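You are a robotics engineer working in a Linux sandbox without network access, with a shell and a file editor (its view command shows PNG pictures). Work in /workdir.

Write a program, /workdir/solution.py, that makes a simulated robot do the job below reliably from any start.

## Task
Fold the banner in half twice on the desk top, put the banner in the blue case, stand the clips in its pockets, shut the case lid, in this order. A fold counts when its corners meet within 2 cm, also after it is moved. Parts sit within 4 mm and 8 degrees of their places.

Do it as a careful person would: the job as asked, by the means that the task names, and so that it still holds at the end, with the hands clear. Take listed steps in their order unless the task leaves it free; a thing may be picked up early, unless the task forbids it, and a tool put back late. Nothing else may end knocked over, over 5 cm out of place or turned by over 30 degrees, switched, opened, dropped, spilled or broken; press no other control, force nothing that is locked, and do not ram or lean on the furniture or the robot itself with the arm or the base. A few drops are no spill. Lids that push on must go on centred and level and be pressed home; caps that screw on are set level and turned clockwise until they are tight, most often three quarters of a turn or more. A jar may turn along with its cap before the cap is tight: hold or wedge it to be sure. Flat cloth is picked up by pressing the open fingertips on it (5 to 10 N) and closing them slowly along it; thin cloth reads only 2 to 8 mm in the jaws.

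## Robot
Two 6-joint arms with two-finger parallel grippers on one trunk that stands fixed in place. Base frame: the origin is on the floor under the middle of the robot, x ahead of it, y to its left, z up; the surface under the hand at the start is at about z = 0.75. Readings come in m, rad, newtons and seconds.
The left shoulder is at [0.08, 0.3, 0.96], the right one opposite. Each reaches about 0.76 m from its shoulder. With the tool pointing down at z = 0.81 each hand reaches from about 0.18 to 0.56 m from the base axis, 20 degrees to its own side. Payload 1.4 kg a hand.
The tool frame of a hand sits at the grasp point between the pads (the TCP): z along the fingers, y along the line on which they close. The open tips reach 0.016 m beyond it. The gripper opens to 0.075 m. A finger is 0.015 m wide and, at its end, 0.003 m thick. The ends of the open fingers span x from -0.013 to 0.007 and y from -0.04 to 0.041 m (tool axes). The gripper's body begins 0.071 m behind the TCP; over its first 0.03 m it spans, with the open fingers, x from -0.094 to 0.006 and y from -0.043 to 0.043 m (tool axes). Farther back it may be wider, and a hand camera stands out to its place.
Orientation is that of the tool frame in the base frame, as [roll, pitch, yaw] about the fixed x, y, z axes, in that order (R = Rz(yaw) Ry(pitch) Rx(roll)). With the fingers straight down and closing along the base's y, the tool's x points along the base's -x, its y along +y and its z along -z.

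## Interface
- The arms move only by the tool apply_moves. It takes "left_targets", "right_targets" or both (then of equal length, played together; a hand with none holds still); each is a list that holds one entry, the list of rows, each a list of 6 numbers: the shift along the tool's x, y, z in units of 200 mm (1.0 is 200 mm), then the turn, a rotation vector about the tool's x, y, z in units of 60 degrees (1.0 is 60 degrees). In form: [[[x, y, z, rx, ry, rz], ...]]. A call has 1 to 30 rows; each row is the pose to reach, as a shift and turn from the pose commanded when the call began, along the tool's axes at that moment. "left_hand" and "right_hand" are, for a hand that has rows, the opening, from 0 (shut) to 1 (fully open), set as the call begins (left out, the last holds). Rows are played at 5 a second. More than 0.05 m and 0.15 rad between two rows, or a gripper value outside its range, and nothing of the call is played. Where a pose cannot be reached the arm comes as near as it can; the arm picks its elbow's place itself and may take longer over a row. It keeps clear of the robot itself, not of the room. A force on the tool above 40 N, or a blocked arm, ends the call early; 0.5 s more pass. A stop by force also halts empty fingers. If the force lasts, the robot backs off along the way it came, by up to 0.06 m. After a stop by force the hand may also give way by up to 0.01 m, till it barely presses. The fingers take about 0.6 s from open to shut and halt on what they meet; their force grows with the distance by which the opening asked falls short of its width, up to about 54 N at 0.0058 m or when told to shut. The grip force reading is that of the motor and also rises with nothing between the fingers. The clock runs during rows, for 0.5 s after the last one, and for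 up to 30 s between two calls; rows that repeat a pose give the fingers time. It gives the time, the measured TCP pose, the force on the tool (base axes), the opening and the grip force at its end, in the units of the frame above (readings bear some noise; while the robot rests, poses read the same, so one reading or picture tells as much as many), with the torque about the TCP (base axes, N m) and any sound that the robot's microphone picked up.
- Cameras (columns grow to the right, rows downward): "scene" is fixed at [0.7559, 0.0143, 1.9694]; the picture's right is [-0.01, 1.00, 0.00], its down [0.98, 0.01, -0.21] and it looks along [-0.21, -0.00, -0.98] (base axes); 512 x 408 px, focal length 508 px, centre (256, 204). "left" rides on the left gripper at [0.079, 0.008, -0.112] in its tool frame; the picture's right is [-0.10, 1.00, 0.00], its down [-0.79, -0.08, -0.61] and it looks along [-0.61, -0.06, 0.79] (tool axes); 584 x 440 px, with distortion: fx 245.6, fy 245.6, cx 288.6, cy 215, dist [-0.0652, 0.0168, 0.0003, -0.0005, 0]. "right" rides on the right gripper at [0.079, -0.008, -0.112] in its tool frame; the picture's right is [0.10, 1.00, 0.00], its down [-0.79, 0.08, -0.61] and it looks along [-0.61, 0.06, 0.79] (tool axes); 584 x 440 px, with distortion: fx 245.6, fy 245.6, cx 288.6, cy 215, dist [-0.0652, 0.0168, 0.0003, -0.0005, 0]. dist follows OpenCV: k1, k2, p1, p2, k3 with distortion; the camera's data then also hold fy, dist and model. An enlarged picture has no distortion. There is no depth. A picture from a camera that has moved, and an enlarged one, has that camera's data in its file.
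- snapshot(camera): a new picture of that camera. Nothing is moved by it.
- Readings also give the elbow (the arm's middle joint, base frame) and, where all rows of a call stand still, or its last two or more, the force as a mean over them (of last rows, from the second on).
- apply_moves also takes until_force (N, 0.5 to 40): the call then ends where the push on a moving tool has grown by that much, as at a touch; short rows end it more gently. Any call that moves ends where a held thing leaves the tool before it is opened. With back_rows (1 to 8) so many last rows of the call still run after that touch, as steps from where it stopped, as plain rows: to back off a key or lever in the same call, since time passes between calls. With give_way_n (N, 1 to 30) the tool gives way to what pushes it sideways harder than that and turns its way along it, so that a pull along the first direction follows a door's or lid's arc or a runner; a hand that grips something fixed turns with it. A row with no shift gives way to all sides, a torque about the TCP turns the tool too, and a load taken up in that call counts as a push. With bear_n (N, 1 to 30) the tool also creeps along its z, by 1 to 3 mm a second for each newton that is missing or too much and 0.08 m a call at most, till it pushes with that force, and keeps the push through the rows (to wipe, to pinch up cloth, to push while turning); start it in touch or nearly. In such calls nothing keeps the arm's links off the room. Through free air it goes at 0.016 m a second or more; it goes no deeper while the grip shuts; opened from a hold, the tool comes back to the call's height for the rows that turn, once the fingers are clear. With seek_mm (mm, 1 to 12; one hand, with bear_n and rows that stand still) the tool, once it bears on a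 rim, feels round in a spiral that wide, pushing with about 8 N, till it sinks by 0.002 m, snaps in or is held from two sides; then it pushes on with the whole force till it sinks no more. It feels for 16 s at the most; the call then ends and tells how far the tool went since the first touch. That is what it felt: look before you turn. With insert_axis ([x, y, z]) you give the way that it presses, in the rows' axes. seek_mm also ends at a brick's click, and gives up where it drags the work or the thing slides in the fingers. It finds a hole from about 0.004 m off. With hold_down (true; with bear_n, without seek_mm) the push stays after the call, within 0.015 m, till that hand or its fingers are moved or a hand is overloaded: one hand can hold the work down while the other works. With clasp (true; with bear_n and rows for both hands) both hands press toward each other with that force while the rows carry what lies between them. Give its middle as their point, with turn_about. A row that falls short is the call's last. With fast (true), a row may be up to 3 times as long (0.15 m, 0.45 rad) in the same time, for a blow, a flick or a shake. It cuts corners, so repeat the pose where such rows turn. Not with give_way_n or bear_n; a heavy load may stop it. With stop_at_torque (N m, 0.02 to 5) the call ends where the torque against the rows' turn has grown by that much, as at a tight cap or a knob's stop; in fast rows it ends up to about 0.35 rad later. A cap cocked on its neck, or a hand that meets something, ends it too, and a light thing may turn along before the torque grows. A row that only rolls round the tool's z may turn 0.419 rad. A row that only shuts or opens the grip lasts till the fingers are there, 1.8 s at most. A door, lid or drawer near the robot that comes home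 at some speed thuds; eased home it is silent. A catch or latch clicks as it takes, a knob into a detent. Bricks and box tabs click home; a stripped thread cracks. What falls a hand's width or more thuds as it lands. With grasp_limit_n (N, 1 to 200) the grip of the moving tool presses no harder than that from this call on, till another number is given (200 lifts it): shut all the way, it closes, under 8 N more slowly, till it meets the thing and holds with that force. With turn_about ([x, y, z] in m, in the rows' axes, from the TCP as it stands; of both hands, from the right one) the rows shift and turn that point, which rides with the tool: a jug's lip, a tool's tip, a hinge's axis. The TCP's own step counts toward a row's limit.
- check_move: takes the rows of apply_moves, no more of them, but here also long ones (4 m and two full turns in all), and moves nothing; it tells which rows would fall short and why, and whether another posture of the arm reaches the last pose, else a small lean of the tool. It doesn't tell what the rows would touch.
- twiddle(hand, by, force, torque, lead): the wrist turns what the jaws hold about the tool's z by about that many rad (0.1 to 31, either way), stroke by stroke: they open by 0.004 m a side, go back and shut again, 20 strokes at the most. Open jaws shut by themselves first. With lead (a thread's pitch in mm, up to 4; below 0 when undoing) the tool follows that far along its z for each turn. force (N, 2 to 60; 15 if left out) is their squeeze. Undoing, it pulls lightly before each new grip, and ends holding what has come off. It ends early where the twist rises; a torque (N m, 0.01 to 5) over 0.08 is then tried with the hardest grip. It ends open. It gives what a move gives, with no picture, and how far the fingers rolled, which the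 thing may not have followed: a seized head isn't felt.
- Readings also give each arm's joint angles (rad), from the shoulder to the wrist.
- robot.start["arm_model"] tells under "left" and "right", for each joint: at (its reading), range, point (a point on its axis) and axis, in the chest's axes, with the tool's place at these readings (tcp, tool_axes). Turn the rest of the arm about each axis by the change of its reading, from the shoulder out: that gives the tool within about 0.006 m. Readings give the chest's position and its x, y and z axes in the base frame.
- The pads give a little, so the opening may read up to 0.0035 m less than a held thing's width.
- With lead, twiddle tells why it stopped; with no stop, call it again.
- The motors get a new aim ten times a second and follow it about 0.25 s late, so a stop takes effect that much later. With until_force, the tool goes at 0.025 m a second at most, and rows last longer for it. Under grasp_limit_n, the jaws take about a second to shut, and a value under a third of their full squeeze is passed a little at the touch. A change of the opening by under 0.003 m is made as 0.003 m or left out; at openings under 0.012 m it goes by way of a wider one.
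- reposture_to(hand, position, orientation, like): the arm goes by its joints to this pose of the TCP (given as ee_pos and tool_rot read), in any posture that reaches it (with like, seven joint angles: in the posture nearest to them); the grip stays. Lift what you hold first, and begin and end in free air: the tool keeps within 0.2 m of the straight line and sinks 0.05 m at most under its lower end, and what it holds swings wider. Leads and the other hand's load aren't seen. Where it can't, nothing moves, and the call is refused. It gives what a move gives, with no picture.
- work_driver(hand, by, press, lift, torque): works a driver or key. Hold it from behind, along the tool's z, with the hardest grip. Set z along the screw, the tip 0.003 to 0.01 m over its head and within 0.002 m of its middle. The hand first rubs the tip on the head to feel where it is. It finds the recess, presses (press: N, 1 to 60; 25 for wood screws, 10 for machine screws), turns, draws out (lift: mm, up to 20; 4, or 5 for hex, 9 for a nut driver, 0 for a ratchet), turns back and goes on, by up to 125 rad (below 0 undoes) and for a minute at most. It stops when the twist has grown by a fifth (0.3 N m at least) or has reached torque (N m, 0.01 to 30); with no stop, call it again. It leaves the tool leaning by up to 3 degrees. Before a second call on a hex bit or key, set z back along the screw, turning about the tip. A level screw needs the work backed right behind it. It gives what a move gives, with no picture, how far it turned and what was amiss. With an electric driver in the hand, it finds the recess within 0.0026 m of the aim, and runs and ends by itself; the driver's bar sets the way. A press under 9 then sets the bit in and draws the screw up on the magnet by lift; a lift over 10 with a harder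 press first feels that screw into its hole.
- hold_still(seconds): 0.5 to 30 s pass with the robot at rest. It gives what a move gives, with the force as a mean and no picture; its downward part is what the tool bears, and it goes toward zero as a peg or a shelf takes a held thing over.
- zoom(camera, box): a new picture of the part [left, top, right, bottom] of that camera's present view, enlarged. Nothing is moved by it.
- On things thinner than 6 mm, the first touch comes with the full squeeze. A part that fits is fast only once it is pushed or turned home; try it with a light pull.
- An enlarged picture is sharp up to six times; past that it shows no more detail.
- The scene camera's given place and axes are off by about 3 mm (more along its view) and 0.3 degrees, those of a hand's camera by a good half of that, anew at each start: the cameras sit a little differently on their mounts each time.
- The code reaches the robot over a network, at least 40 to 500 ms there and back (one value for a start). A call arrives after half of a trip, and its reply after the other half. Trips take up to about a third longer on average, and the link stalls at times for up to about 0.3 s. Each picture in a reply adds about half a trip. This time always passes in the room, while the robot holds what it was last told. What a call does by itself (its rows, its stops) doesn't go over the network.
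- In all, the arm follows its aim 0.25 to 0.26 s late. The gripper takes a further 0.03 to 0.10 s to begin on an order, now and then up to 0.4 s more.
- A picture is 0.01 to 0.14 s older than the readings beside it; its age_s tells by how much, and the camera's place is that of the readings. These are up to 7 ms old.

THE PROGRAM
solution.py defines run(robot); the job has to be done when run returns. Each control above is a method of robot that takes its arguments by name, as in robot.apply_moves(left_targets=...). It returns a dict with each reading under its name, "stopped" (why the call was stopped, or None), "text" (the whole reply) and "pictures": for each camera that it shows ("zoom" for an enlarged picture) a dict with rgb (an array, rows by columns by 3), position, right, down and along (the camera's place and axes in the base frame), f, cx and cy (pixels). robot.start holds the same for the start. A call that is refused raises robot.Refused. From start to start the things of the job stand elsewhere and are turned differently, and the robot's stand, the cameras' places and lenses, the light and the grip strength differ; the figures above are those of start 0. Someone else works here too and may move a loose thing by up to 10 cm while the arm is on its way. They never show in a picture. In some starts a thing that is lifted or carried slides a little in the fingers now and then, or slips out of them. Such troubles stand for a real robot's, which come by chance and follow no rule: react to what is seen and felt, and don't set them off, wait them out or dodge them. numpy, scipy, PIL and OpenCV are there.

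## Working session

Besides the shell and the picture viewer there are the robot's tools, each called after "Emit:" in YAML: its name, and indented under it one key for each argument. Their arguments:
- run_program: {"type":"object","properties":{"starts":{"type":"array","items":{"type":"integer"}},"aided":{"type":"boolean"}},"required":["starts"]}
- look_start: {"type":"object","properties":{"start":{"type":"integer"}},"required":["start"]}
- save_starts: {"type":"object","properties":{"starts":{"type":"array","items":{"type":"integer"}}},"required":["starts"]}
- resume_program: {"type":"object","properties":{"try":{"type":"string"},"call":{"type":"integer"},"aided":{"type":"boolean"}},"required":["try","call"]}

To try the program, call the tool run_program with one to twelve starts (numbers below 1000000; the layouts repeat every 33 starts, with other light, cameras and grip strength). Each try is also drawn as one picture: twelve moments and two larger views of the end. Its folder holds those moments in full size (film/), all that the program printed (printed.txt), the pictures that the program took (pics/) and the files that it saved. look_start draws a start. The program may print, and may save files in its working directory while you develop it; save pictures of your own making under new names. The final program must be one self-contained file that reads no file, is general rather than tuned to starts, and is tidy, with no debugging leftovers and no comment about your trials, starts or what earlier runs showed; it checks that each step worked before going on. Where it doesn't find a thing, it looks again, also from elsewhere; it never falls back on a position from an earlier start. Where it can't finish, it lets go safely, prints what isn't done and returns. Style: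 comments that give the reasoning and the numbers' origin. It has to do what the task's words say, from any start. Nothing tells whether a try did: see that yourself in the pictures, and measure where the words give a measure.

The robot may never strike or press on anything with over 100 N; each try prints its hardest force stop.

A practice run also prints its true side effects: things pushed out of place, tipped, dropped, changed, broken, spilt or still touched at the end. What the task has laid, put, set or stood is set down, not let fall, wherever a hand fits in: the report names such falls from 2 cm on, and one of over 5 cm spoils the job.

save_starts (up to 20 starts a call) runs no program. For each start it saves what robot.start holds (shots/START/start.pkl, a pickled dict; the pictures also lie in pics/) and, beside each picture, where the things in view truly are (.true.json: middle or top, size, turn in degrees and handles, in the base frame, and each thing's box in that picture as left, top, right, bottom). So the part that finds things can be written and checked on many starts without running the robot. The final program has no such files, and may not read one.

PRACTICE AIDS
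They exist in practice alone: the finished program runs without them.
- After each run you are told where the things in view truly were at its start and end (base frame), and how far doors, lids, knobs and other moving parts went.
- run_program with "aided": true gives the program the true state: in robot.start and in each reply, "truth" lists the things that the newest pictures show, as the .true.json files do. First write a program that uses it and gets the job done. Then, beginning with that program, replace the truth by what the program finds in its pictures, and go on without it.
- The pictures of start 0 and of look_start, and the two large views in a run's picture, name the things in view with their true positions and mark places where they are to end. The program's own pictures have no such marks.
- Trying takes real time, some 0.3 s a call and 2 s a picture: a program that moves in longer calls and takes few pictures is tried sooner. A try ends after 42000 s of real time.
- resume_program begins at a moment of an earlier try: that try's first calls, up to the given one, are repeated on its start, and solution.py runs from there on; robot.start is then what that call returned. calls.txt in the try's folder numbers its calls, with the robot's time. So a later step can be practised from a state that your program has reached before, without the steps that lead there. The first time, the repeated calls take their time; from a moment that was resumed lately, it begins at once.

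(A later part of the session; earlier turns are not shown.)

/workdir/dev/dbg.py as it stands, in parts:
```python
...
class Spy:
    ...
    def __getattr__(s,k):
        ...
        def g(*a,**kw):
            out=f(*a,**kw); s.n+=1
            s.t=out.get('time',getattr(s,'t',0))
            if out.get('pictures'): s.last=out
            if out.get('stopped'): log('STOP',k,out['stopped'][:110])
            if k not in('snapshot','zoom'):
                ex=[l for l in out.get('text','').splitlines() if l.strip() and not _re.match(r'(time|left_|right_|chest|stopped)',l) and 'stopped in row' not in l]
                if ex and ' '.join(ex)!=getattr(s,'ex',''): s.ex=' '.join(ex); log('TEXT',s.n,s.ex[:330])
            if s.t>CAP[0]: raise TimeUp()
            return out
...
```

Emit:
run_program:
  starts: [1,5,16,22,0,2,4,10,13,15,20,24]
  aided: true

```text
start 1: the program ran to its end; ended at 261 s after 193 calls; force stops 0; side effects: banner case is still touched; picture: runs/021_start1/film.png
truly, at the start (base frame, m): banner middle [0.502, 0.054, 0.767], its own corners [[0.371, 0.095, 0.752], [0.44, 0.039, 0.752], [0.577, 0.075, 0.751], [0.599, 0.141, 0.752]], 26% lying open; desk top top [0.535, 0.01, 0.75], turned -90.0 degrees; banner case top [0.466, -0.315, 0.754], turned -90.0 degrees; orange banner clip middle [0.315, 0.32, 0.765], turned 0.0 degrees; orange banner clip middle [0.495, 0.275, 0.765], turned 41.0 degrees; orange banner clip middle [0.507, 0.459, 0.765], turned 25.0 degrees; orange banner clip middle [0.372, 0.443, 0.765], turned -131.0 degrees; case lid middle [0.601, -0.315, 0.924], turned to 105.0 degrees (shut 0.0, open 105.0); blue case middle [0.435, -0.315, 0.772], turned -90.0 degrees
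truly, at the end (base frame, m): banner middle [0.502, 0.054, 0.767], its own corners [[0.371, 0.095, 0.752], [0.44, 0.039, 0.752], [0.577, 0.075, 0.751], [0.599, 0.141, 0.752]], 26% lying open; desk top top [0.535, 0.01, 0.75], turned -90.0 degrees; banner case top [0.466, -0.314, 0.754], turned -90.0 degrees; orange banner clip middle [0.34, -0.223, 0.769], turned 90.0 degrees; orange banner clip middle [0.495, 0.275, 0.765], turned 41.0 degrees; orange banner clip middle [0.507, 0.459, 0.765], turned 25.0 degrees; orange banner clip middle [0.372, 0.443, 0.765], turned -131.0 degrees; case lid middle [0.584, -0.315, 0.928], turned to 97.0 degrees (shut 0.0, open 105.0); blue case middle [0.436, -0.314, 0.772], turned -90.0 degrees
truly, parts that move: case lid turns from 0 (shut) to 105 (open) degrees: 105 at the start, 96.2 to 105 on the way, 97 at the end; right cable flap turns from 0 (shut) to 100 (open) degrees: -0 at the start, -0 to -0 on the way, -0 at the end

start 5: the program ran to its end; ended at 227 s after 135 calls; force stops 0; side effects: none; picture: runs/021_start5/film.png
truly, at the start (base frame, m): banner middle [0.571, -0.041, 0.766], its own corners [[0.43, -0.028, 0.779], [0.504, -0.056, 0.752], [0.67, -0.058, 0.751], [0.693, 0.071, 0.751]], 32% lying open; desk top top [0.585, -0.14, 0.75], turned -90.0 degrees; banner case top [0.516, -0.465, 0.754], turned -90.0 degrees; orange banner clip middle [0.542, 0.171, 0.765], turned -94.0 degrees; orange banner clip middle [0.361, 0.077, 0.765], turned 74.0 degrees; orange banner clip middle [0.729, 0.115, 0.765], turned -40.0 degrees; orange banner clip middle [0.405, 0.329, 0.765], turned 99.0 degrees; case lid middle [0.651, -0.465, 0.924], turned to 105.0 degrees (shut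 0.0, open 105.0); blue case middle [0.485, -0.465, 0.772], turned -90.0 degrees; sheet of paper middle [0.47, 0.672, 0.75], its own corners [[0.583, 0.815, 0.75], [0.373, 0.826, 0.75], [0.357, 0.529, 0.75], [0.567, 0.518, 0.75]], 100% lying open
truly, at the end (base frame, m): banner middle [0.571, -0.041, 0.766], its own corners [[0.43, -0.028, 0.779], [0.504, -0.056, 0.752], [0.67, -0.058, 0.751], [0.693, 0.071, 0.751]], 32% lying open; desk top top [0.585, -0.14, 0.75], turned -90.0 degrees; banner case top [0.516, -0.465, 0.754], turned -90.0 degrees; orange banner clip middle [0.542, 0.171, 0.765], turned -94.0 degrees; orange banner clip middle [0.361, 0.077, 0.765], turned 74.0 degrees; orange banner clip middle [0.729, 0.115, 0.765], turned -40.0 degrees; orange banner clip middle [0.389, -0.494, 0.769], turned 90.0 degrees; case lid middle [0.483, -0.465, 0.797], turned to -0.0 degrees (shut 0.0, open 105.0); blue case middle [0.485, -0.465, 0.772], turned -90.0 degrees; sheet of paper middle [0.47, 0.672, 0.75], its own corners [[0.583, 0.815, 0.75], [0.373, 0.826, 0.75], [0.357, 0.529, 0.75], [0.567, 0.518, 0.75]], 100% lying open
truly, parts that move: case lid turns from 0 (shut) to 105 (open) degrees: 105 at the start, -0 to 105 on the way, -0 at the end; right cable flap turns from 0 (shut) to 100 (open) degrees: -0 at the start, -0 to -0 on the way, -0 at the end

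start 16: the program ran to its end; ended at 228 s after 159 calls; force stops 1, the hardest at 40 N; side effects: none; picture: runs/021_start16/film.png
truly, at the start (base frame, m): banner middle [0.549, -0.15, 0.768], its own corners [[0.43, -0.039, 0.76], [0.481, -0.119, 0.752], [0.619, -0.169, 0.751], [0.628, -0.154, 0.779]], 30% lying open; desk top top [0.535, -0.19, 0.75], turned -90.0 degrees; banner case top [0.466, -0.515, 0.754], turned -90.0 degrees; orange banner clip middle [0.374, 0.218, 0.765], turned 79.0 degrees; orange banner clip middle [0.294, 0.238, 0.765], turned 21.0 degrees; orange banner clip middle [0.278, 0.095, 0.765], turned -92.0 degrees; orange banner clip middle [0.437, 0.115, 0.765], turned 17.0 degrees; case lid middle [0.601, -0.515, 0.924], turned to 105.0 degrees (shut 0.0, open 105.0); blue case middle [0.435, -0.515, 0.772], turned -90.0 degrees; sheet of paper middle [0.42, 0.622, 0.75], its own corners [[0.533, 0.765, 0.75], [0.323, 0.776, 0.75], [0.307, 0.479, 0.75], [0.517, 0.468, 0.75]], 100% lying open; sheet of paper middle [0.505, 0.653, 0.751], its own corners [[0.66, 0.559, 0.75], [0.646, 0.768, 0.75], [0.35, 0.747, 0.751], [0.364, 0.538, 0.751]], 100% lying open; wipes canister middle [0.795, 0.492, 0.963], turned 57.0 degrees
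truly, at the end (base frame, m): banner middle [0.549, -0.15, 0.768], its own corners [[0.43, -0.039, 0.76], [0.481, -0.119, 0.752], [0.619, -0.169, 0.751], [0.628, -0.154, 0.779]], 30% lying open; desk top top [0.535, -0.19, 0.75], turned -90.0 degrees; banner case top [0.461, -0.516, 0.754], turned -91.0 degrees; orange banner clip middle [0.374, 0.218, 0.765], turned 79.0 degrees; orange banner clip middle [0.334, -0.604, 0.769], turned -91.0 degrees; orange banner clip middle [0.278, 0.095, 0.765], turned -92.0 degrees; orange banner clip middle [0.437, 0.115, 0.765], turned 17.0 degrees; case lid middle [0.429, -0.516, 0.797], turned to -0.0 degrees (shut 0.0, open 105.0); blue case middle [0.431, -0.516, 0.772], turned -91.0 degrees; sheet of paper middle [0.42, 0.622, 0.75], its own corners [[0.533, 0.765, 0.75], [0.323, 0.776, 0.75], [0.307, 0.479, 0.75], [0.517, 0.468, 0.75]], 100% lying open
truly, parts that move: case lid turns from 0 (shut) to 105 (open) degrees: 105 at the start, -0 to 105 on the way, -0 at the end; right cable flap turns from 0 (shut) to 100 (open) degrees: -0 at the start, -0 to -0 on the way, -0 at the end

start 22: the program ran to its end; ended at 214 s after 144 calls; force stops 0; side effects: none; picture: runs/021_start22/film.png
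truly, at the start (base frame, m): banner middle [0.576, 0.241, 0.776], its own corners [[0.449, 0.252, 0.764], [0.527, 0.222, 0.751], [0.679, 0.235, 0.751], [0.529, 0.251, 0.796]], 20% lying open; desk top top [0.585, 0.11, 0.75], turned -90.0 degrees; banner case top [0.516, -0.215, 0.754], turned -90.0 degrees; orange banner clip middle [0.548, 0.368, 0.765], turned -28.0 degrees; orange banner clip middle [0.51, 0.431, 0.765], turned 24.0 degrees; orange banner clip middle [0.391, 0.423, 0.765], turned 112.0 degrees; orange banner clip middle [0.683, 0.386, 0.765], turned 155.0 degrees; case lid middle [0.651, -0.215, 0.924], turned to 105.0 degrees (shut 0.0, open 105.0); blue case middle [0.485, -0.215, 0.772], turned -90.0 degrees; sheet of paper middle [0.47, 0.922, 0.75], its own corners [[0.583, 1.065, 0.75], [0.373, 1.076, 0.75], [0.357, 0.779, 0.75], [0.567, 0.768, 0.75]], 100% lying open
truly, at the end (base frame, m): banner middle [0.576, 0.241, 0.776], its own corners [[0.449, 0.252, 0.764], [0.527, 0.222, 0.751], [0.679, 0.235, 0.751], [0.529, 0.251, 0.796]], 20% lying open; desk top top [0.585, 0.11, 0.75], turned -90.0 degrees; banner case top [0.516, -0.215, 0.754], turned -90.0 degrees; orange banner clip middle [0.548, 0.368, 0.765], turned -28.0 degrees; orange banner clip middle [0.51, 0.431, 0.765], turned 24.0 degrees; orange banner clip middle [0.389, -0.306, 0.769], turned 90.0 degrees; orange banner clip middle [0.683, 0.386, 0.765], turned 155.0 degrees; case lid middle [0.483, -0.215, 0.797], turned to -0.0 degrees (shut 0.0, open 105.0); place card middle [0.4, -0.74, 0.751], turned -85.0 degrees
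truly, parts that move: case lid turns from 0 (shut) to 105 (open) degrees: 105 at the start, -0 to 105 on the way, -0 at the end

start 0: the program ran to its end; ended at 170 s after 103 calls; force stops 1, the hardest at 40 N; side effects: none; picture: runs/021_start0/film.png
truly, at the start (base frame, m): banner middle [0.558, 0.104, 0.769], its own corners [[0.41, 0.13, 0.774], [0.492, 0.093, 0.751], [0.665, 0.091, 0.751], [0.648, 0.201, 0.751]], 28% lying open; desk top top [0.535, 0.01, 0.75], turned -90.0 degrees; banner case top [0.466, -0.315, 0.754], turned -90.0 degrees; orange banner clip middle [0.506, 0.49, 0.765], turned -175.0 degrees; orange banner clip middle [0.563, 0.251, 0.765], turned 34.0 degrees; orange banner clip middle [0.606, 0.327, 0.765], turned -106.0 degrees; orange banner clip middle [0.433, 0.323, 0.765], turned -97.0 degrees; case lid middle [0.601, -0.315, 0.924], turned to 105.0 degrees (shut 0.0, open 105.0); blue case middle [0.435, -0.315, 0.772], turned -90.0 degrees
truly, at the end (base frame, m): banner middle [0.558, 0.104, 0.769], its own corners [[0.41, 0.13, 0.774], [0.492, 0.093, 0.751], [0.665, 0.091, 0.751], [0.648, 0.201, 0.751]], 28% lying open; desk top top [0.535, 0.01, 0.75], turned -90.0 degrees; banner case top [0.465, -0.317, 0.754], turned -90.0 degrees; orange banner clip middle [0.506, 0.49, 0.765], turned -175.0 degrees; orange banner clip middle [0.563, 0.251, 0.765], turned 34.0 degrees; orange banner clip middle [0.606, 0.327, 0.765], turned -106.0 degrees; orange banner clip middle [0.34, -0.348, 0.773], turned 90.0 degrees; case lid middle [0.432, -0.317, 0.797], turned to -0.0 degrees (shut 0.0, open 105.0); blue case middle [0.435, -0.317, 0.772], turned -90.0 degrees
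truly, parts that move: case lid turns from 0 (shut) to 105 (open) degrees: 105 at the start, -0 to 105 on the way, -0 at the end; right cable flap turns from 0 (shut) to 100 (open) degrees: -0 at the start, -0 to -0 on the way, -0 at the end

start 2: the program ran to its end; ended at 218 s after 129 calls; force stops 0; side effects: none; picture: runs/021_start2/film.png
truly, at the start (base frame, m): banner middle [0.403, 0.177, 0.772], its own corners [[0.264, 0.204, 0.766], [0.35, 0.17, 0.751], [0.477, 0.211, 0.751], [0.357, 0.166, 0.805]], 22% lying open; desk top top [0.485, 0.06, 0.75], turned -90.0 degrees; banner case top [0.416, -0.265, 0.754], turned -90.0 degrees; orange banner clip middle [0.333, 0.458, 0.765], turned 155.0 degrees; orange banner clip middle [0.248, 0.49, 0.765], turned 132.0 degrees; orange banner clip middle [0.393, 0.419, 0.765], turned -73.0 degrees; orange banner clip middle [0.65, 0.471, 0.765], turned 80.0 degrees; case lid middle [0.551, -0.265, 0.924], turned to 105.0 degrees (shut 0.0, open 105.0); blue case middle [0.385, -0.265, 0.772], turned -90.0 degrees; sheet of paper middle [0.37, 0.872, 0.75], its own corners [[0.483, 1.015, 0.75], [0.273, 1.026, 0.75], [0.257, 0.729, 0.75], [0.467, 0.718, 0.75]], 100% lying open; sheet of paper middle [0.455, 0.903, 0.751], its own corners [[0.61, 0.809, 0.75], [0.596, 1.018, 0.75], [0.3, 0.997, 0.751], [0.314, 0.788, 0.751]], 100% lying open
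truly, at the end (base frame, m): banner middle [0.403, 0.177, 0.772], its own corners [[0.264, 0.204, 0.766], [0.35, 0.17, 0.751], [0.477, 0.211, 0.751], [0.357, 0.166, 0.805]], 22% lying open; desk top top [0.485, 0.06, 0.75], turned -90.0 degrees; banner case top [0.42, -0.265, 0.754], turned -91.0 degrees; orange banner clip middle [0.333, 0.458, 0.765], turned 155.0 degrees; orange banner clip middle [0.293, -0.234, 0.769], turned 89.0 degrees; orange banner clip middle [0.393, 0.419, 0.765], turned -73.0 degrees; orange banner clip middle [0.65, 0.471, 0.765], turned 80.0 degrees; case lid middle [0.387, -0.265, 0.797], turned to -0.0 degrees (shut 0.0, open 105.0); blue case middle [0.389, -0.265, 0.772], turned -91.0 degrees; place card middle [0.3, -0.79, 0.751], turned -85.0 degrees
truly, parts that move: case lid turns from 0 (shut) to 105 (open) degrees: 105 at the start, 0 to 105 on the way, -0 at the end

start 4: the program ran to its end; ended at 223 s after 162 calls; force stops 0; side effects: none; picture: runs/021_start4/film.png
truly, at the start (base frame, m): banner middle [0.518, 0.002, 0.77], its own corners [[0.384, 0.037, 0.776], [0.457, -0.007, 0.75], [0.636, -0.019, 0.751], [0.621, 0.103, 0.752]], 25% lying open; desk top top [0.585, -0.14, 0.75], turned -90.0 degrees; banner case top [0.516, -0.465, 0.754], turned -90.0 degrees; orange banner clip middle [0.538, 0.104, 0.765], turned 60.0 degrees; orange banner clip middle [0.405, 0.137, 0.765], turned 7.0 degrees; orange banner clip middle [0.371, 0.272, 0.765], turned 7.0 degrees; orange banner clip middle [0.447, 0.213, 0.765], turned -106.0 degrees; case lid middle [0.651, -0.465, 0.924], turned to 105.0 degrees (shut 0.0, open 105.0); blue case middle [0.485, -0.465, 0.772],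 turned -90.0 degrees; sheet of paper middle [0.47, 0.672, 0.75], its own corners [[0.583, 0.815, 0.75], [0.373, 0.826, 0.75], [0.357, 0.529, 0.75], [0.567, 0.518, 0.75]], 100% lying open; sheet of paper middle [0.555, 0.703, 0.751], its own corners [[0.71, 0.609, 0.75], [0.696, 0.818, 0.75], [0.4, 0.797, 0.751], [0.414, 0.588, 0.751]], 100% lying open
truly, at the end (base frame, m): banner middle [0.518, 0.002, 0.77], its own corners [[0.384, 0.037, 0.776], [0.457, -0.007, 0.75], [0.636, -0.019, 0.751], [0.621, 0.103, 0.752]], 25% lying open; desk top top [0.585, -0.14, 0.75], turned -90.0 degrees; banner case top [0.515, -0.465, 0.754], turned -90.0 degrees; orange banner clip middle [0.538, 0.104, 0.765], turned 60.0 degrees; orange banner clip middle [0.405, 0.137, 0.765], turned 7.0 degrees; orange banner clip middle [0.389, -0.556, 0.769], turned -89.0 degrees; orange banner clip middle [0.447, 0.213, 0.765], turned -106.0 degrees; case lid middle [0.483, -0.465, 0.797], turned to -0.0 degrees (shut 0.0, open 105.0); blue case middle [0.485, -0.465, 0.772], turned -90.0 degrees; sheet of paper middle [0.47, 0.672, 0.75], its own corners [[0.583, 0.815, 0.75], [0.373, 0.826, 0.75], [0.357, 0.529, 0.75], [0.567, 0.518, 0.75]], 100% lying open
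truly, parts that move: case lid turns from 0 (shut) to 105 (open) degrees: 105 at the start, -0 to 105 on the way, -0 at the end

start 10: the program ran to its end; ended at 239 s after 137 calls; force stops 0; side effects: none; picture: runs/021_start10/film.png
truly, at the start (base frame, m): banner middle [0.577, 0.201, 0.773], its own corners [[0.451, 0.269, 0.766], [0.519, 0.205, 0.751], [0.685, 0.155, 0.763], [0.591, 0.252, 0.796]], 22% lying open; desk top top [0.585, 0.06, 0.75], turned -90.0 degrees; banner case top [0.516, -0.265, 0.754], turned -90.0 degrees; orange banner clip middle [0.564, 0.467, 0.765], turned -133.0 degrees; orange banner clip middle [0.546, 0.291, 0.765], turned -87.0 degrees; orange banner clip middle [0.536, 0.391, 0.765], turned 101.0 degrees; orange banner clip middle [0.431, 0.424, 0.765], turned -120.0 degrees; case lid middle [0.651, -0.265, 0.924], turned to 105.0 degrees (shut 0.0, open 105.0); blue case middle [0.485, -0.265, 0.772], turned -90.0 degrees; sheet of paper middle [0.47, 0.872, 0.75], its own corners [[0.583, 1.015, 0.75], [0.373, 1.026, 0.75], [0.357, 0.729, 0.75], [0.567, 0.718, 0.75]], 100% lying open; sheet of paper middle [0.555, 0.903, 0.751], its own corners [[0.71, 0.809, 0.75], [0.696, 1.018, 0.75], [0.4, 0.997, 0.751], [0.414, 0.788, 0.751]], 100% lying open
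truly, at the end (base frame, m): banner middle [0.577, 0.201, 0.773], its own corners [[0.451, 0.269, 0.766], [0.519, 0.205, 0.751], [0.685, 0.155, 0.763], [0.591, 0.252, 0.795]], 22% lying open; desk top top [0.585, 0.06, 0.75], turned -90.0 degrees; banner case top [0.516, -0.265, 0.754], turned -90.0 degrees; orange banner clip middle [0.564, 0.467, 0.765], turned -133.0 degrees; orange banner clip middle [0.546, 0.291, 0.765], turned -87.0 degrees; orange banner clip middle [0.536, 0.391, 0.765], turned 101.0 degrees; orange banner clip middle [0.388, -0.355, 0.769], turned -90.0 degrees; case lid middle [0.483, -0.265, 0.797], turned to -0.0 degrees (shut 0.0, open 105.0); blue case middle [0.485, -0.265, 0.772], turned -90.0 degrees; place card middle [0.4, -0.79, 0.751], turned -85.0 degrees
truly, parts that move: case lid turns from 0 (shut) to 105 (open) degrees: 105 at the start, -0 to 105 on the way, -0 at the end

start 13: the program ran to its end; ended at 221 s after 138 calls; force stops 0; side effects: none; picture: runs/021_start13/film.png
truly, at the start (base frame, m): banner middle [0.577, 0.269, 0.772], its own corners [[0.463, 0.358, 0.768], [0.511, 0.295, 0.751], [0.641, 0.271, 0.751], [0.55, 0.27, 0.801]], 23% lying open; desk top top [0.535, 0.21, 0.75], turned -90.0 degrees; banner case top [0.466, -0.115, 0.754], turned -90.0 degrees; orange banner clip middle [0.415, 0.672, 0.765], turned 101.0 degrees; orange banner clip middle [0.465, 0.528, 0.765], turned 62.0 degrees; orange banner clip middle [0.305, 0.642, 0.765], turned 136.0 degrees; orange banner clip middle [0.424, 0.595, 0.765], turned -1.0 degrees; case lid middle [0.601, -0.115, 0.924], turned to 105.0 degrees (shut 0.0, open 105.0); blue case middle [0.435, -0.115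, 0.772], turned -90.0 degrees; place card middle [0.35, -0.64, 0.751], turned -85.0 degrees
truly, at the end (base frame, m): banner middle [0.577, 0.269, 0.772], its own corners [[0.463, 0.358, 0.768], [0.511, 0.295, 0.751], [0.641, 0.271, 0.751], [0.55, 0.27, 0.801]], 23% lying open; desk top top [0.535, 0.21, 0.75], turned -90.0 degrees; banner case top [0.465, -0.116, 0.754], turned -90.0 degrees; orange banner clip middle [0.415, 0.672, 0.765], turned 101.0 degrees; orange banner clip middle [0.465, 0.528, 0.765], turned 62.0 degrees; orange banner clip middle [0.338, -0.146, 0.769], turned -90.0 degrees; orange banner clip middle [0.424, 0.595, 0.765], turned -1.0 degrees; case lid middle [0.432, -0.116, 0.797], turned to -0.0 degrees (shut 0.0, open 105.0); place card middle [0.35, -0.64, 0.751], turned -85.0 degrees
truly, parts that move: case lid turns from 0 (shut) to 105 (open) degrees: 105 at the start, -0 to 105 on the way, -0 at the end

start 15: the program ran to its end; ended at 76 s after 50 calls; force stops 0; side effects: none; picture: runs/021_start15/film.png
truly, at the start (base frame, m): banner middle [0.528, 0.272, 0.769], its own corners [[0.409, 0.361, 0.765], [0.458, 0.282, 0.752], [0.611, 0.252, 0.751], [0.631, 0.302, 0.751]], 26% lying open; desk top top [0.535, 0.16, 0.75], turned -90.0 degrees; banner case top [0.466, -0.165, 0.754], turned -90.0 degrees; orange banner clip middle [0.519, 0.491, 0.765], turned -46.0 degrees; orange banner clip middle [0.35, 0.499, 0.765], turned 120.0 degrees; orange banner clip middle [0.652, 0.567, 0.765], turned -68.0 degrees; orange banner clip middle [0.354, 0.616, 0.765], turned 48.0 degrees; case lid middle [0.601, -0.165, 0.924], turned to 105.0 degrees (shut 0.0, open 105.0); blue case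 middle [0.435, -0.165, 0.772], turned -90.0 degrees; place card middle [0.35, -0.69, 0.751], turned -85.0 degrees; sheet of paper middle [0.42, 0.972, 0.75], its own corners [[0.533, 1.115, 0.75], [0.323, 1.126, 0.75], [0.307, 0.829, 0.75], [0.517, 0.818, 0.75]], 100% lying open
truly, at the end (base frame, m): banner middle [0.528, 0.272, 0.769], its own corners [[0.409, 0.361, 0.765], [0.458, 0.282, 0.752], [0.611, 0.252, 0.751], [0.631, 0.302, 0.751]], 26% lying open; desk top top [0.535, 0.16, 0.75], turned -90.0 degrees; orange banner clip middle [0.519, 0.491, 0.765], turned -46.0 degrees; orange banner clip middle [0.364, 0.519, 0.765], turned 124.0 degrees; orange banner clip middle [0.652, 0.567, 0.765], turned -68.0 degrees; orange banner clip middle [0.354, 0.616, 0.765], turned 48.0 degrees; case lid middle [0.43, -0.163, 0.797], turned to -0.0 degrees (shut 0.0, open 105.0); place card middle [0.35, -0.69, 0.751], turned -85.0 degrees
truly, parts that move: case lid turns from 0 (shut) to 105 (open) degrees: 105 at the start, -0 to 105 on the way, -0 at the end

start 20: the program ran to its end; ended at 216 s after 151 calls; force stops 0; side effects: none; picture: runs/021_start20/film.png
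truly, at the start (base frame, m): banner middle [0.461, 0.183, 0.771], its own corners [[0.351, 0.272, 0.754], [0.389, 0.2, 0.752], [0.55, 0.16, 0.751], [0.448, 0.22, 0.81]], 23% lying open; desk top top [0.535, 0.11, 0.75], turned -90.0 degrees; banner case top [0.466, -0.215, 0.754], turned -90.0 degrees; orange banner clip middle [0.3, 0.326, 0.765], turned 21.0 degrees; orange banner clip middle [0.523, 0.462, 0.765], turned -13.0 degrees; orange banner clip middle [0.525, 0.529, 0.765], turned 118.0 degrees; orange banner clip middle [0.346, 0.585, 0.765], turned -177.0 degrees; case lid middle [0.601, -0.215, 0.924], turned to 105.0 degrees (shut 0.0, open 105.0); blue case middle [0.435, -0.215, 0.772], turned -90.0 degrees; sheet of paper middle [0.42, 0.922, 0.75], its own corners [[0.533, 1.065, 0.75], [0.323, 1.076, 0.75], [0.307, 0.779, 0.75], [0.517, 0.768, 0.75]], 100% lying open
truly, at the end (base frame, m): banner middle [0.461, 0.183, 0.771], its own corners [[0.351, 0.272, 0.754], [0.389, 0.2, 0.752], [0.55, 0.16, 0.751], [0.448, 0.22, 0.81]], 23% lying open; banner case top [0.465, -0.216, 0.754], turned -90.0 degrees; orange banner clip middle [0.34, -0.126, 0.769], turned -91.0 degrees; orange banner clip middle [0.523, 0.462, 0.765], turned -13.0 degrees; orange banner clip middle [0.525, 0.529, 0.765], turned 118.0 degrees; orange banner clip middle [0.346, 0.585, 0.765], turned -177.0 degrees; case lid middle [0.432, -0.215, 0.797], turned to -0.0 degrees (shut 0.0, open 105.0); place card middle [0.35, -0.74, 0.751], turned -85.0 degrees
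truly, parts that move: case lid turns from 0 (shut) to 105 (open) degrees: 105 at the start, -0 to 105 on the way, -0 at the end

start 24: the program ran to its end; ended at 224 s after 161 calls; force stops 0; side effects: none; picture: runs/021_start24/film.png
truly, at the start (base frame, m): banner middle [0.439, 0.193, 0.768], its own corners [[0.354, 0.311, 0.776], [0.39, 0.231, 0.752], [0.498, 0.137, 0.751], [0.498, 0.192, 0.751]], 26% lying open; desk top top [0.485, 0.16, 0.75], turned -90.0 degrees; banner case top [0.416, -0.165, 0.754], turned -90.0 degrees; orange banner clip middle [0.589, 0.512, 0.765], turned 33.0 degrees; orange banner clip middle [0.233, 0.399, 0.765], turned -40.0 degrees; orange banner clip middle [0.422, 0.415, 0.765], turned -89.0 degrees; orange banner clip middle [0.348, 0.501, 0.765], turned 169.0 degrees; case lid middle [0.551, -0.165, 0.924], turned to 105.0 degrees (shut 0.0, open 105.0); blue case middle [0.385, -0.165, 0.772], turned -90.0 degrees; place card middle [0.3, -0.69, 0.751], turned -85.0 degrees; right cable flap middle [0.792, 0.401, 0.752], turned to -0.0 degrees (shut 0.0, open 100.0)
truly, at the end (base frame, m): banner middle [0.439, 0.193, 0.768], its own corners [[0.354, 0.311, 0.776], [0.39, 0.231, 0.752], [0.498, 0.137, 0.751], [0.498, 0.192, 0.751]], 26% lying open; desk top top [0.485, 0.16, 0.75], turned -90.0 degrees; banner case top [0.414, -0.166, 0.754], turned -89.0 degrees; orange banner clip middle [0.589, 0.512, 0.765], turned 33.0 degrees; orange banner clip middle [0.288, -0.199, 0.769], turned -89.0 degrees; orange banner clip middle [0.422, 0.415, 0.765], turned -89.0 degrees; orange banner clip middle [0.348, 0.501, 0.765], turned 169.0 degrees; case lid middle [0.382, -0.167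, 0.797], turned to -0.0 degrees (shut 0.0, open 105.0); place card middle [0.3, -0.69, 0.751], turned -85.0 degrees
truly, parts that move: case lid turns from 0 (shut) to 105 (open) degrees: 105 at the start, -0 to 105 on the way, -0 at the end; right cable flap turns from 0 (shut) to 100 (open) degrees: -0 at the start, -0 to -0 on the way, -0 at the end
```

```bash
cd /workdir; for s in 16 22 1 5; do echo "== $s"; grep -E "gaps|TEXT|STOP| at [lr]|parked|reposture|after|refused" runs/021_start$s/log.txt | sed -E 's/\|[0-9]+\]/]/' | cut -c1-400 | head -14; done; grep -h TRIAL runs/021_*/log.txt | awk '{print $4,$7}' | sort | uniq -c
```

```text
== 16
[0.0] TEXT 1 left joints allow a turn about the tool's z of: [1.92, -2.443] right joints allow a turn about the tool's z of: [2.443, -1.92]
[2.0] TEXT 5 right joints allow a turn about the tool's z of: [2.793, -1.396]
[5.0] TEXT 7 right joints allow a turn about the tool's z of: [0.524, -0.349]
[7.2] TEXT 9 right joints allow a turn about the tool's z of: [0.175, -4.014]
[10.6] TEXT 11 right joints allow a turn about the tool's z of: [2.269, -1.92]
[12.8] TEXT 12 left joints allow a turn about the tool's z of: [2.094, -1.92]
[16.0] TEXT 14 left joints allow a turn about the tool's z of: [1.222, 0.0]
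[18.0] TEXT 16 left joints allow a turn about the tool's z of: [1.745, -2.443]
[20.3] TEXT 18 left joints allow a turn about the tool's z of: [1.92, -2.269]
[23.5] gaps [564, 586, 590, 574, 537, 412, 246, 167, 97, 39, 38, 44, 44] trunk [147, 91] room [np.float64(-0.07), 0.19]
[23.5] TEXT 19 right hand out of reach, approached as far as the arm can: row 10 (row 10: the arm would meet the other arm; short by 0.004 m and 0.017 rad) left joints allow a turn about the tool's z of: [0.0, -1.92] right joints allow a turn about the tool's z of: [2.793, 0.0]
[26.1] at l [0.531 0.165 0.782] err [-20   2 -26] [1 5 0] F [-5.5, 1.4, 0.6] gap 0.0399 
[26.1] at r [0.315 0.003 0.874] err [-4  6 66] [1 0 0] F [-5.9, -3.5, -1.6] gap 0.0399 
[26.1] TEXT 20 right hand out of reach, approached as far as the arm can: row 12 (row 12: joint 4 at its end (1 is at the shoulder); short by 0.021 m and 0.105 rad) left joints allow a turn about the tool's z of: [1.92, -2.443] right joints allow a turn about the tool's z of: [2.269, -1.92]
== 22
[0.0] TEXT 1 left joints allow a turn about the tool's z of: [1.92, -2.443] right joints allow a turn about the tool's z of: [2.443, -1.92]
[1.8] TEXT 5 right joints allow a turn about the tool's z of: [1.92, -2.443]
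[5.2] TEXT 7 right joints allow a turn about the tool's z of: [3.84, -0.349]
[8.1] TEXT 9 right joints allow a turn about the tool's z of: [0.175, -0.175]
[11.4] TEXT 11 right joints allow a turn about the tool's z of: [2.443, -1.92]
[14.2] TEXT 12 left joints allow a turn about the tool's z of: [1.571, -2.443]
[17.1] TEXT 14 left joints allow a turn about the tool's z of: [0.698, -0.524]
[19.1] TEXT 16 left joints allow a turn about the tool's z of: [0.698, -3.491]
[21.2] TEXT 18 left joints allow a turn about the tool's z of: [1.92, -2.269]
[24.4] gaps [530, 563, 583, 587, 573, 540, 436, 278, 106, 37, 29, 29, 30, 30] trunk [139, 141] room [0.2, 0.17]
[24.4] TEXT 19 left joints allow a turn about the tool's z of: [1.047, -3.142] right joints allow a turn about the tool's z of: [1.92, -0.524]
[28.5] at l [0.473 0.136 0.804] err [-3 -4 -4] [ 0  1 -1] F [-0.6, -0.1, 2.0] gap 0.0399 
[28.5] at r [0.59  0.011 0.804] err [-7  2 -4] [0 1 0] F [1.2, 1.7, 1.2] gap 0.0399 
[28.5] TEXT 20 left joints allow a turn about the tool's z of: [1.92, -2.269] right joints allow a turn about the tool's z of: [2.443, -1.92]
== 1
[0.0] TEXT 1 left joints allow a turn about the tool's z of: [1.92, -2.443] right joints allow a turn about the tool's z of: [2.443, -1.92]
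[2.0] TEXT 5 right joints allow a turn about the tool's z of: [2.269, -2.094]
[4.5] TEXT 7 right joints allow a turn about the tool's z of: [3.84, -0.349]
[6.8] TEXT 9 right joints allow a turn about the tool's z of: [0.175, -4.014]
[9.8] TEXT 11 right joints allow a turn about the tool's z of: [2.443, -1.92]
[12.1] TEXT 12 left joints allow a turn about the tool's z of: [1.92, -2.269]
[14.9] TEXT 14 left joints allow a turn about the tool's z of: [0.873, -3.142]
[16.8] TEXT 16 left joints allow a turn about the tool's z of: [1.047, -3.142]
[18.6] TEXT 18 left joints allow a turn about the tool's z of: [1.92, -2.443]
[21.5] gaps [575, 607, 620, 610, 575, 460, 351, 236, 116, 19, 26, 21, 12] trunk [146, 100] room [np.float64(-0.2), np.float64(-0.15)]
[21.5] STOP apply_moves stopped in row 15 (left hand): the arm was blocked (arm near the other arm); the commanded pose is now the mea
[21.5] TEXT 19 right hand out of reach, approached as far as the arm can: row 14 (row 14: the arm would meet the other arm; short by 0.023 m and 0.035 rad) left joints allow a turn about the tool's z of: [2.269, -1.92] right joints allow a turn about the tool's z of: [2.269, -1.92] stops so far: 1
[25.0] at l [0.533 0.367 0.797] err [0 0 0] [0 0 0] F [-1.4, -0.2, 0.4] gap 0.04 stopped in row 15 (left hand): the arm was blocked (arm near the other arm); the commanded
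[25.0] at r [0.423 0.18  0.863] err [0 0 0] [0 0 0] F [8.7, 7.7, -0.6] gap 0.04 stopped in row 15 (left hand): the arm was blocked (arm near the other arm); the commanded
== 5
[0.0] TEXT 1 left joints allow a turn about the tool's z of: [1.92, -2.443] right joints allow a turn about the tool's z of: [2.443, -1.92]
[2.1] TEXT 5 right joints allow a turn about the tool's z of: [2.618, -1.571]
[6.1] TEXT 7 right joints allow a turn about the tool's z of: [0.349, -0.349]
[8.9] TEXT 9 right joints allow a turn about the tool's z of: [0.175, -4.014]
[12.7] TEXT 11 right joints allow a turn about the tool's z of: [2.443, -1.92]
[15.3] TEXT 12 left joints allow a turn about the tool's z of: [1.92, -2.094]
[18.5] TEXT 14 left joints allow a turn about the tool's z of: [1.222, 0.0]
[21.0] TEXT 16 left joints allow a turn about the tool's z of: [1.571, -2.618]
[23.5] TEXT 18 left joints allow a turn about the tool's z of: [1.92, -2.269]
[27.1] gaps [568, 592, 596, 576, 526, 362, 174, 76, -3, -6, -3, -3] trunk [152, 133] room [0.03, 0.26]
[27.1] TEXT 19 right hand out of reach, approached as far as the arm can: row 12 (row 12: the arm would meet the other arm; short by 0.023 m and 0.035 rad) left joints allow a turn about the tool's z of: [0.0, -1.745] right joints allow a turn about the tool's z of: [1.745, 0.0]
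[30.3] at l [0.621 0.186 0.797] err [ -9  -5 -11] [ 0  1 -1] F [9.3, -2.9, -0.6] gap 0.0401 
[30.3] at r [0.427 0.138 0.871] err [ -3 -17  63] [-1  1  0] F [-6.4, -6.0, -0.5] gap 0.0401 
[30.3] TEXT 20 right hand out of reach, approached as far as the arm can: row 14 (row 14: joint 4 at its end (1 is at the shoulder); short by 0.057 m and 0.157 rad) left joints allow a turn about the tool's z of: [1.92, -2.443] right joints allow a turn about the tool's z of: [2.269, -1.92]
      2 0 FAIL
     17 0 OK
      1 1 FAIL
     18 1 OK
     18 2 OK
      6 3 FAIL
     15 3 OK
```

```bash
cd /workdir && sed -i "s/and 'stopped in row' not in l\]/and 'stopped in row' not in l and 'joints allow' not in l and 'stops so far' not in l]/" dev/dbg.py; f(){ sed -E "s/\|[0-9]+\]/]/; s/(left|right) joints allow a turn about the tool's z of: \[[^]]*\]//g" "$@" | grep -vE "TEXT [0-9]+ *$"; }; for s in 16 1; do f runs/021_start$s/log.txt | grep -E "parked|reposture|after|refused" | cut -c1-150; done; for s in 0 16 5; do echo == $s; f runs/021_start$s/log.txt | grep -E "TRIAL|STOP|no view|TEXT" | sed -E 's/ seat .*//' | tail -n +1 | cut -c1-230 | tail -11; done; echo; f runs/021_start15/log.txt | tail -14 | cut -c1-200
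```

```text
[29.2] parked l [0.156 0.496 1.003] err [-4 -4  3] [1 0 0] F [0.4, 1.9, 1.1] gap 0.0399 
[29.2] parked r [ 0.179 -0.504  1.054] err [19 -4 54] [-1 -1  5] F [2.0, -2.7, 1.3] gap 0.0399 
[31.1] reposture l [0.155 0.496 1.003] err [-5 -4  3] [0 0 0] F [-0.4, -2.3, -1.1] gap 0.0399 
[31.1] reposture r [ 0.156 -0.49   1.001] err [-4 10  1] [3 1 0] F [3.1, -2.5, 2.4] gap 0.0399 
[32.4] after l [0.159 0.502 1.002] err [-1  2  2] [ 1 -1  0] F [-0.6, -2.9, -3.0] gap 0.0399 
[32.4] after r [ 0.162 -0.501  1.   ] err [ 2 -1  0] [ 0 -1  0] F [-0.2, 1.1, -2.9] gap 0.0399 
[190.8] STOP apply_moves stopped in row 1 (right hand): the force on the tool passed its limit at 40 N (the readings are from after the
[28.6] parked l [0.163 0.497 0.999] err [ 3 -3 -1] [0 1 0] F [0.8, 2.0, 1.9] gap 0.04 
[28.6] parked r [ 0.155 -0.498  1.002] err [-5  2  2] [ 1 -1 -1] F [0.7, -1.5, 0.8] gap 0.04 
[30.1] reposture l [0.158 0.498 1.   ] err [-2 -2  0] [0 1 0] F [1.8, 2.1, 1.4] gap 0.04 
[30.1] reposture r [ 0.157 -0.497  1.002] err [-3  3  2] [ 0  0 -1] F [-0.7, -0.2, -0.5] gap 0.04 
[31.4] after l [0.158 0.502 1.001] err [-2  2  1] [1 0 0] F [-1.0, -1.0, -2.7] gap 0.04 
[31.4] after r [ 0.159 -0.5    1.002] err [-1  0  2] [-1 -1 -1] F [-1.6, 2.1, -2.0] gap 0.04 
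== 0
[76.1] TRIAL v 1 p -0.03 OK lag [2,-1,3] seen [-5,-2,18] [-7,-3,10]F4 [1,-3,7]F1 [1,0,4]F2 [1,-3,4]F1 [1,-3,-1]F2 end seen [0,10,10] true [0,0,0] 1 case [0,0]
[95.7] TRIAL v 2 p 0.03 OK lag [1,1,2] seen [-4,-4,19] [-6,-5,11]F2 [1,-6,10]F1 [1,3,9]F1 [0,-1,6]F2 [2,0,1]F1 end seen [-1,6,9] true [-1,0,2] 6 case [0,0]
[111.7] TRIAL v 3 p 0.09 OK lag [2,1,3] seen [-5,-3,16] [-4,-2,8]F2 [1,-2,8]F1 [1,4,7]F3 [0,-1,1]F4 [2,-1,-2]F-1 end seen [0,1,2] true [0,1,1] 2 case [0,0]
[116.4] STOP apply_moves stopped in row 1 (right hand): the held thing left the tool; the commanded pose is now the measured one
[129.2] TRIAL v 0 p -0.03 FAIL lag [0,0,0] seen [-1,12,45] [-2,6,35]F17 [-1,8,35]F18 [-2,9,34]F19 [-11,9,29]F18 [-19,9,17]F19 end seen [-19,2,17] true [1,1,4] 29 case [0,0]
[164.2] STOP apply_moves stopped in row 2 (right hand): the force on the tool passed its limit at 40 N (the readings are from after the
[164.2] TEXT 100  heard: click stops so far: 1, the hardest at 40 N
[165.7] TEXT 101  stops so far: 1, the hardest at 40 N
[167.1] TEXT 102  stops so far: 1, the hardest at 40 N
== 16
[190.8] TEXT 133  stops so far: 1, the hardest at 40 N
[196.9] TEXT 138  stops so far: 1, the hardest at 40 N
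[198.2] TEXT 139  stops so far: 1, the hardest at 40 N
[200.1] TEXT 141  stops so far: 1, the hardest at 40 N
[208.5] STOP apply_moves stopped in row 21 (right hand): the held thing left the tool; the commanded pose is now the measured one
[208.5] TEXT 148  stops so far: 1, the hardest at 40 N
[217.0] TEXT 152  stops so far: 1, the hardest at 40 N
[218.9] TEXT 154  stops so far: 1, the hardest at 40 N
[223.7] TEXT 156  heard: click stops so far: 1, the hardest at 40 N
[224.8] TEXT 157  stops so far: 1, the hardest at 40 N
[226.1] TEXT 158  stops so far: 1, the hardest at 40 N
== 5
[27.1] TEXT 19 right hand out of reach, approached as far as the arm can: row 12 (row 12: the arm would meet the other arm; short by 0.023 m and 0.035 rad)  
[30.3] TEXT 20 right hand out of reach, approached as far as the arm can: row 14 (row 14: joint 4 at its end (1 is at the shoulder); short by 0.057 m and 0.157 rad)  
[92.4] TRIAL v 2 p 0.09 OK lag [2,0,1] seen [-6,-3,12] [-2,-5,11]F1 [1,-5,11]F2 [0,3,9]F2 [0,0,5]F1 [2,0,-1]F1 end seen [-1,0,0] true [-1,1,1] 2 case [0,0]
[109.2] TRIAL v 3 p -0.09 FAIL lag [0,-1,0] seen [-5,-4,18] [-3,-4,8]F4 [1,-4,9]F2 [2,-3,9]F2 [0,-5,7]F7 [0,-5,8]F5 end seen [1,-3,5] true [1,-1,7] 1 case [0,0]
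[127.0] TRIAL v 0 p 0.03 OK lag [1,0,0] seen [-3,-3,21] [-6,-5,11]F2 [2,-4,9]F1 [0,2,7]F2 [1,0,4]F1 [2,1,0]F2 end seen [0,0,0] true [0,0,1] 2 case [0,0]
[144.8] TRIAL v 1 p 0.09 OK lag [1,0,0] seen [-3,-4,20] [-5,-4,9]F4 [2,-4,7]F2 [0,3,6]F3 [1,0,3]F3 [2,0,-1]F2 end seen [-1,-1,-1] true [0,1,0] 1 case [0,0]
[164.7] TRIAL v 2 p -0.09 OK lag [-1,0,0] seen [-6,-7,21] [-5,-6,9]F2 [0,-5,9]F2 [0,-1,4]F0 [-2,-3,4]F2 [-1,-4,-1]F3 end seen [-1,-2,-1] true [-1,0,1] 2 case [0,0]
[180.3] TRIAL v 3 p -0.03 OK lag [0,-1,1] seen [-2,-3,18] [-3,-2,9]F3 [1,-3,8]F-0 [1,0,3]F-1 [0,-3,2]F5 [0,-3,0]F1 end seen [0,-1,-1] true [0,1,0] 1 case [0,0]
[205.4] STOP apply_moves stopped in row 20 (right hand): the held thing left the tool; the commanded pose is now the measured one
[221.7] TEXT 132  heard: click

[29.2] sight l [-16,10] 120 foot -3 1.0
[32.2] pick l [334,513] yaw 120 tilt 0.0 twist 0.0 off [0,0,0]
[33.9] gap 0.0241
[33.9] STOP apply_moves stopped in row 5 (left hand): the held thing left the tool; the commanded pose is now the measured one
[42.8] no clip
[48.8]   case from hand [-3,-4,-4] [-0.8 -0.2  0.2] 1.0
[52.9] lid at tab shift [3,4,3] err [3,1,2] gap 0.075 [3.3, 1.5, 0.5] [('case lid', 105.0, [0.601, -0.165, 0.924]), ('blue case', None, [0.435, -0.165, 0.772])]
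[54.7] STOP apply_moves stopped in row 21 (right hand): the held thing left the tool; the commanded pose is now the measured one
[60.6] lid down shift [3,4,3] err [0,0,0] gap 0.0151 [0.1, 0.2, 0.7] [('case lid', 2.6, [0.43, -0.163, 0.803]), ('blue case', None, [0.432, -0.163, 0.772])]
[65.6] case [437,-157] [-0.6  3.1] 0.79
[71.2] lid press 0 [-6,4,10] [-0.5, 0.1, 9.3] 0
[71.2] TEXT 47  heard: click
[72.3] lid press 8 [-6,3,2] [-0.7, 0.2, 13.4] 1
[75.8] case [438,-157] [-0.7  0.5] 0.77
```

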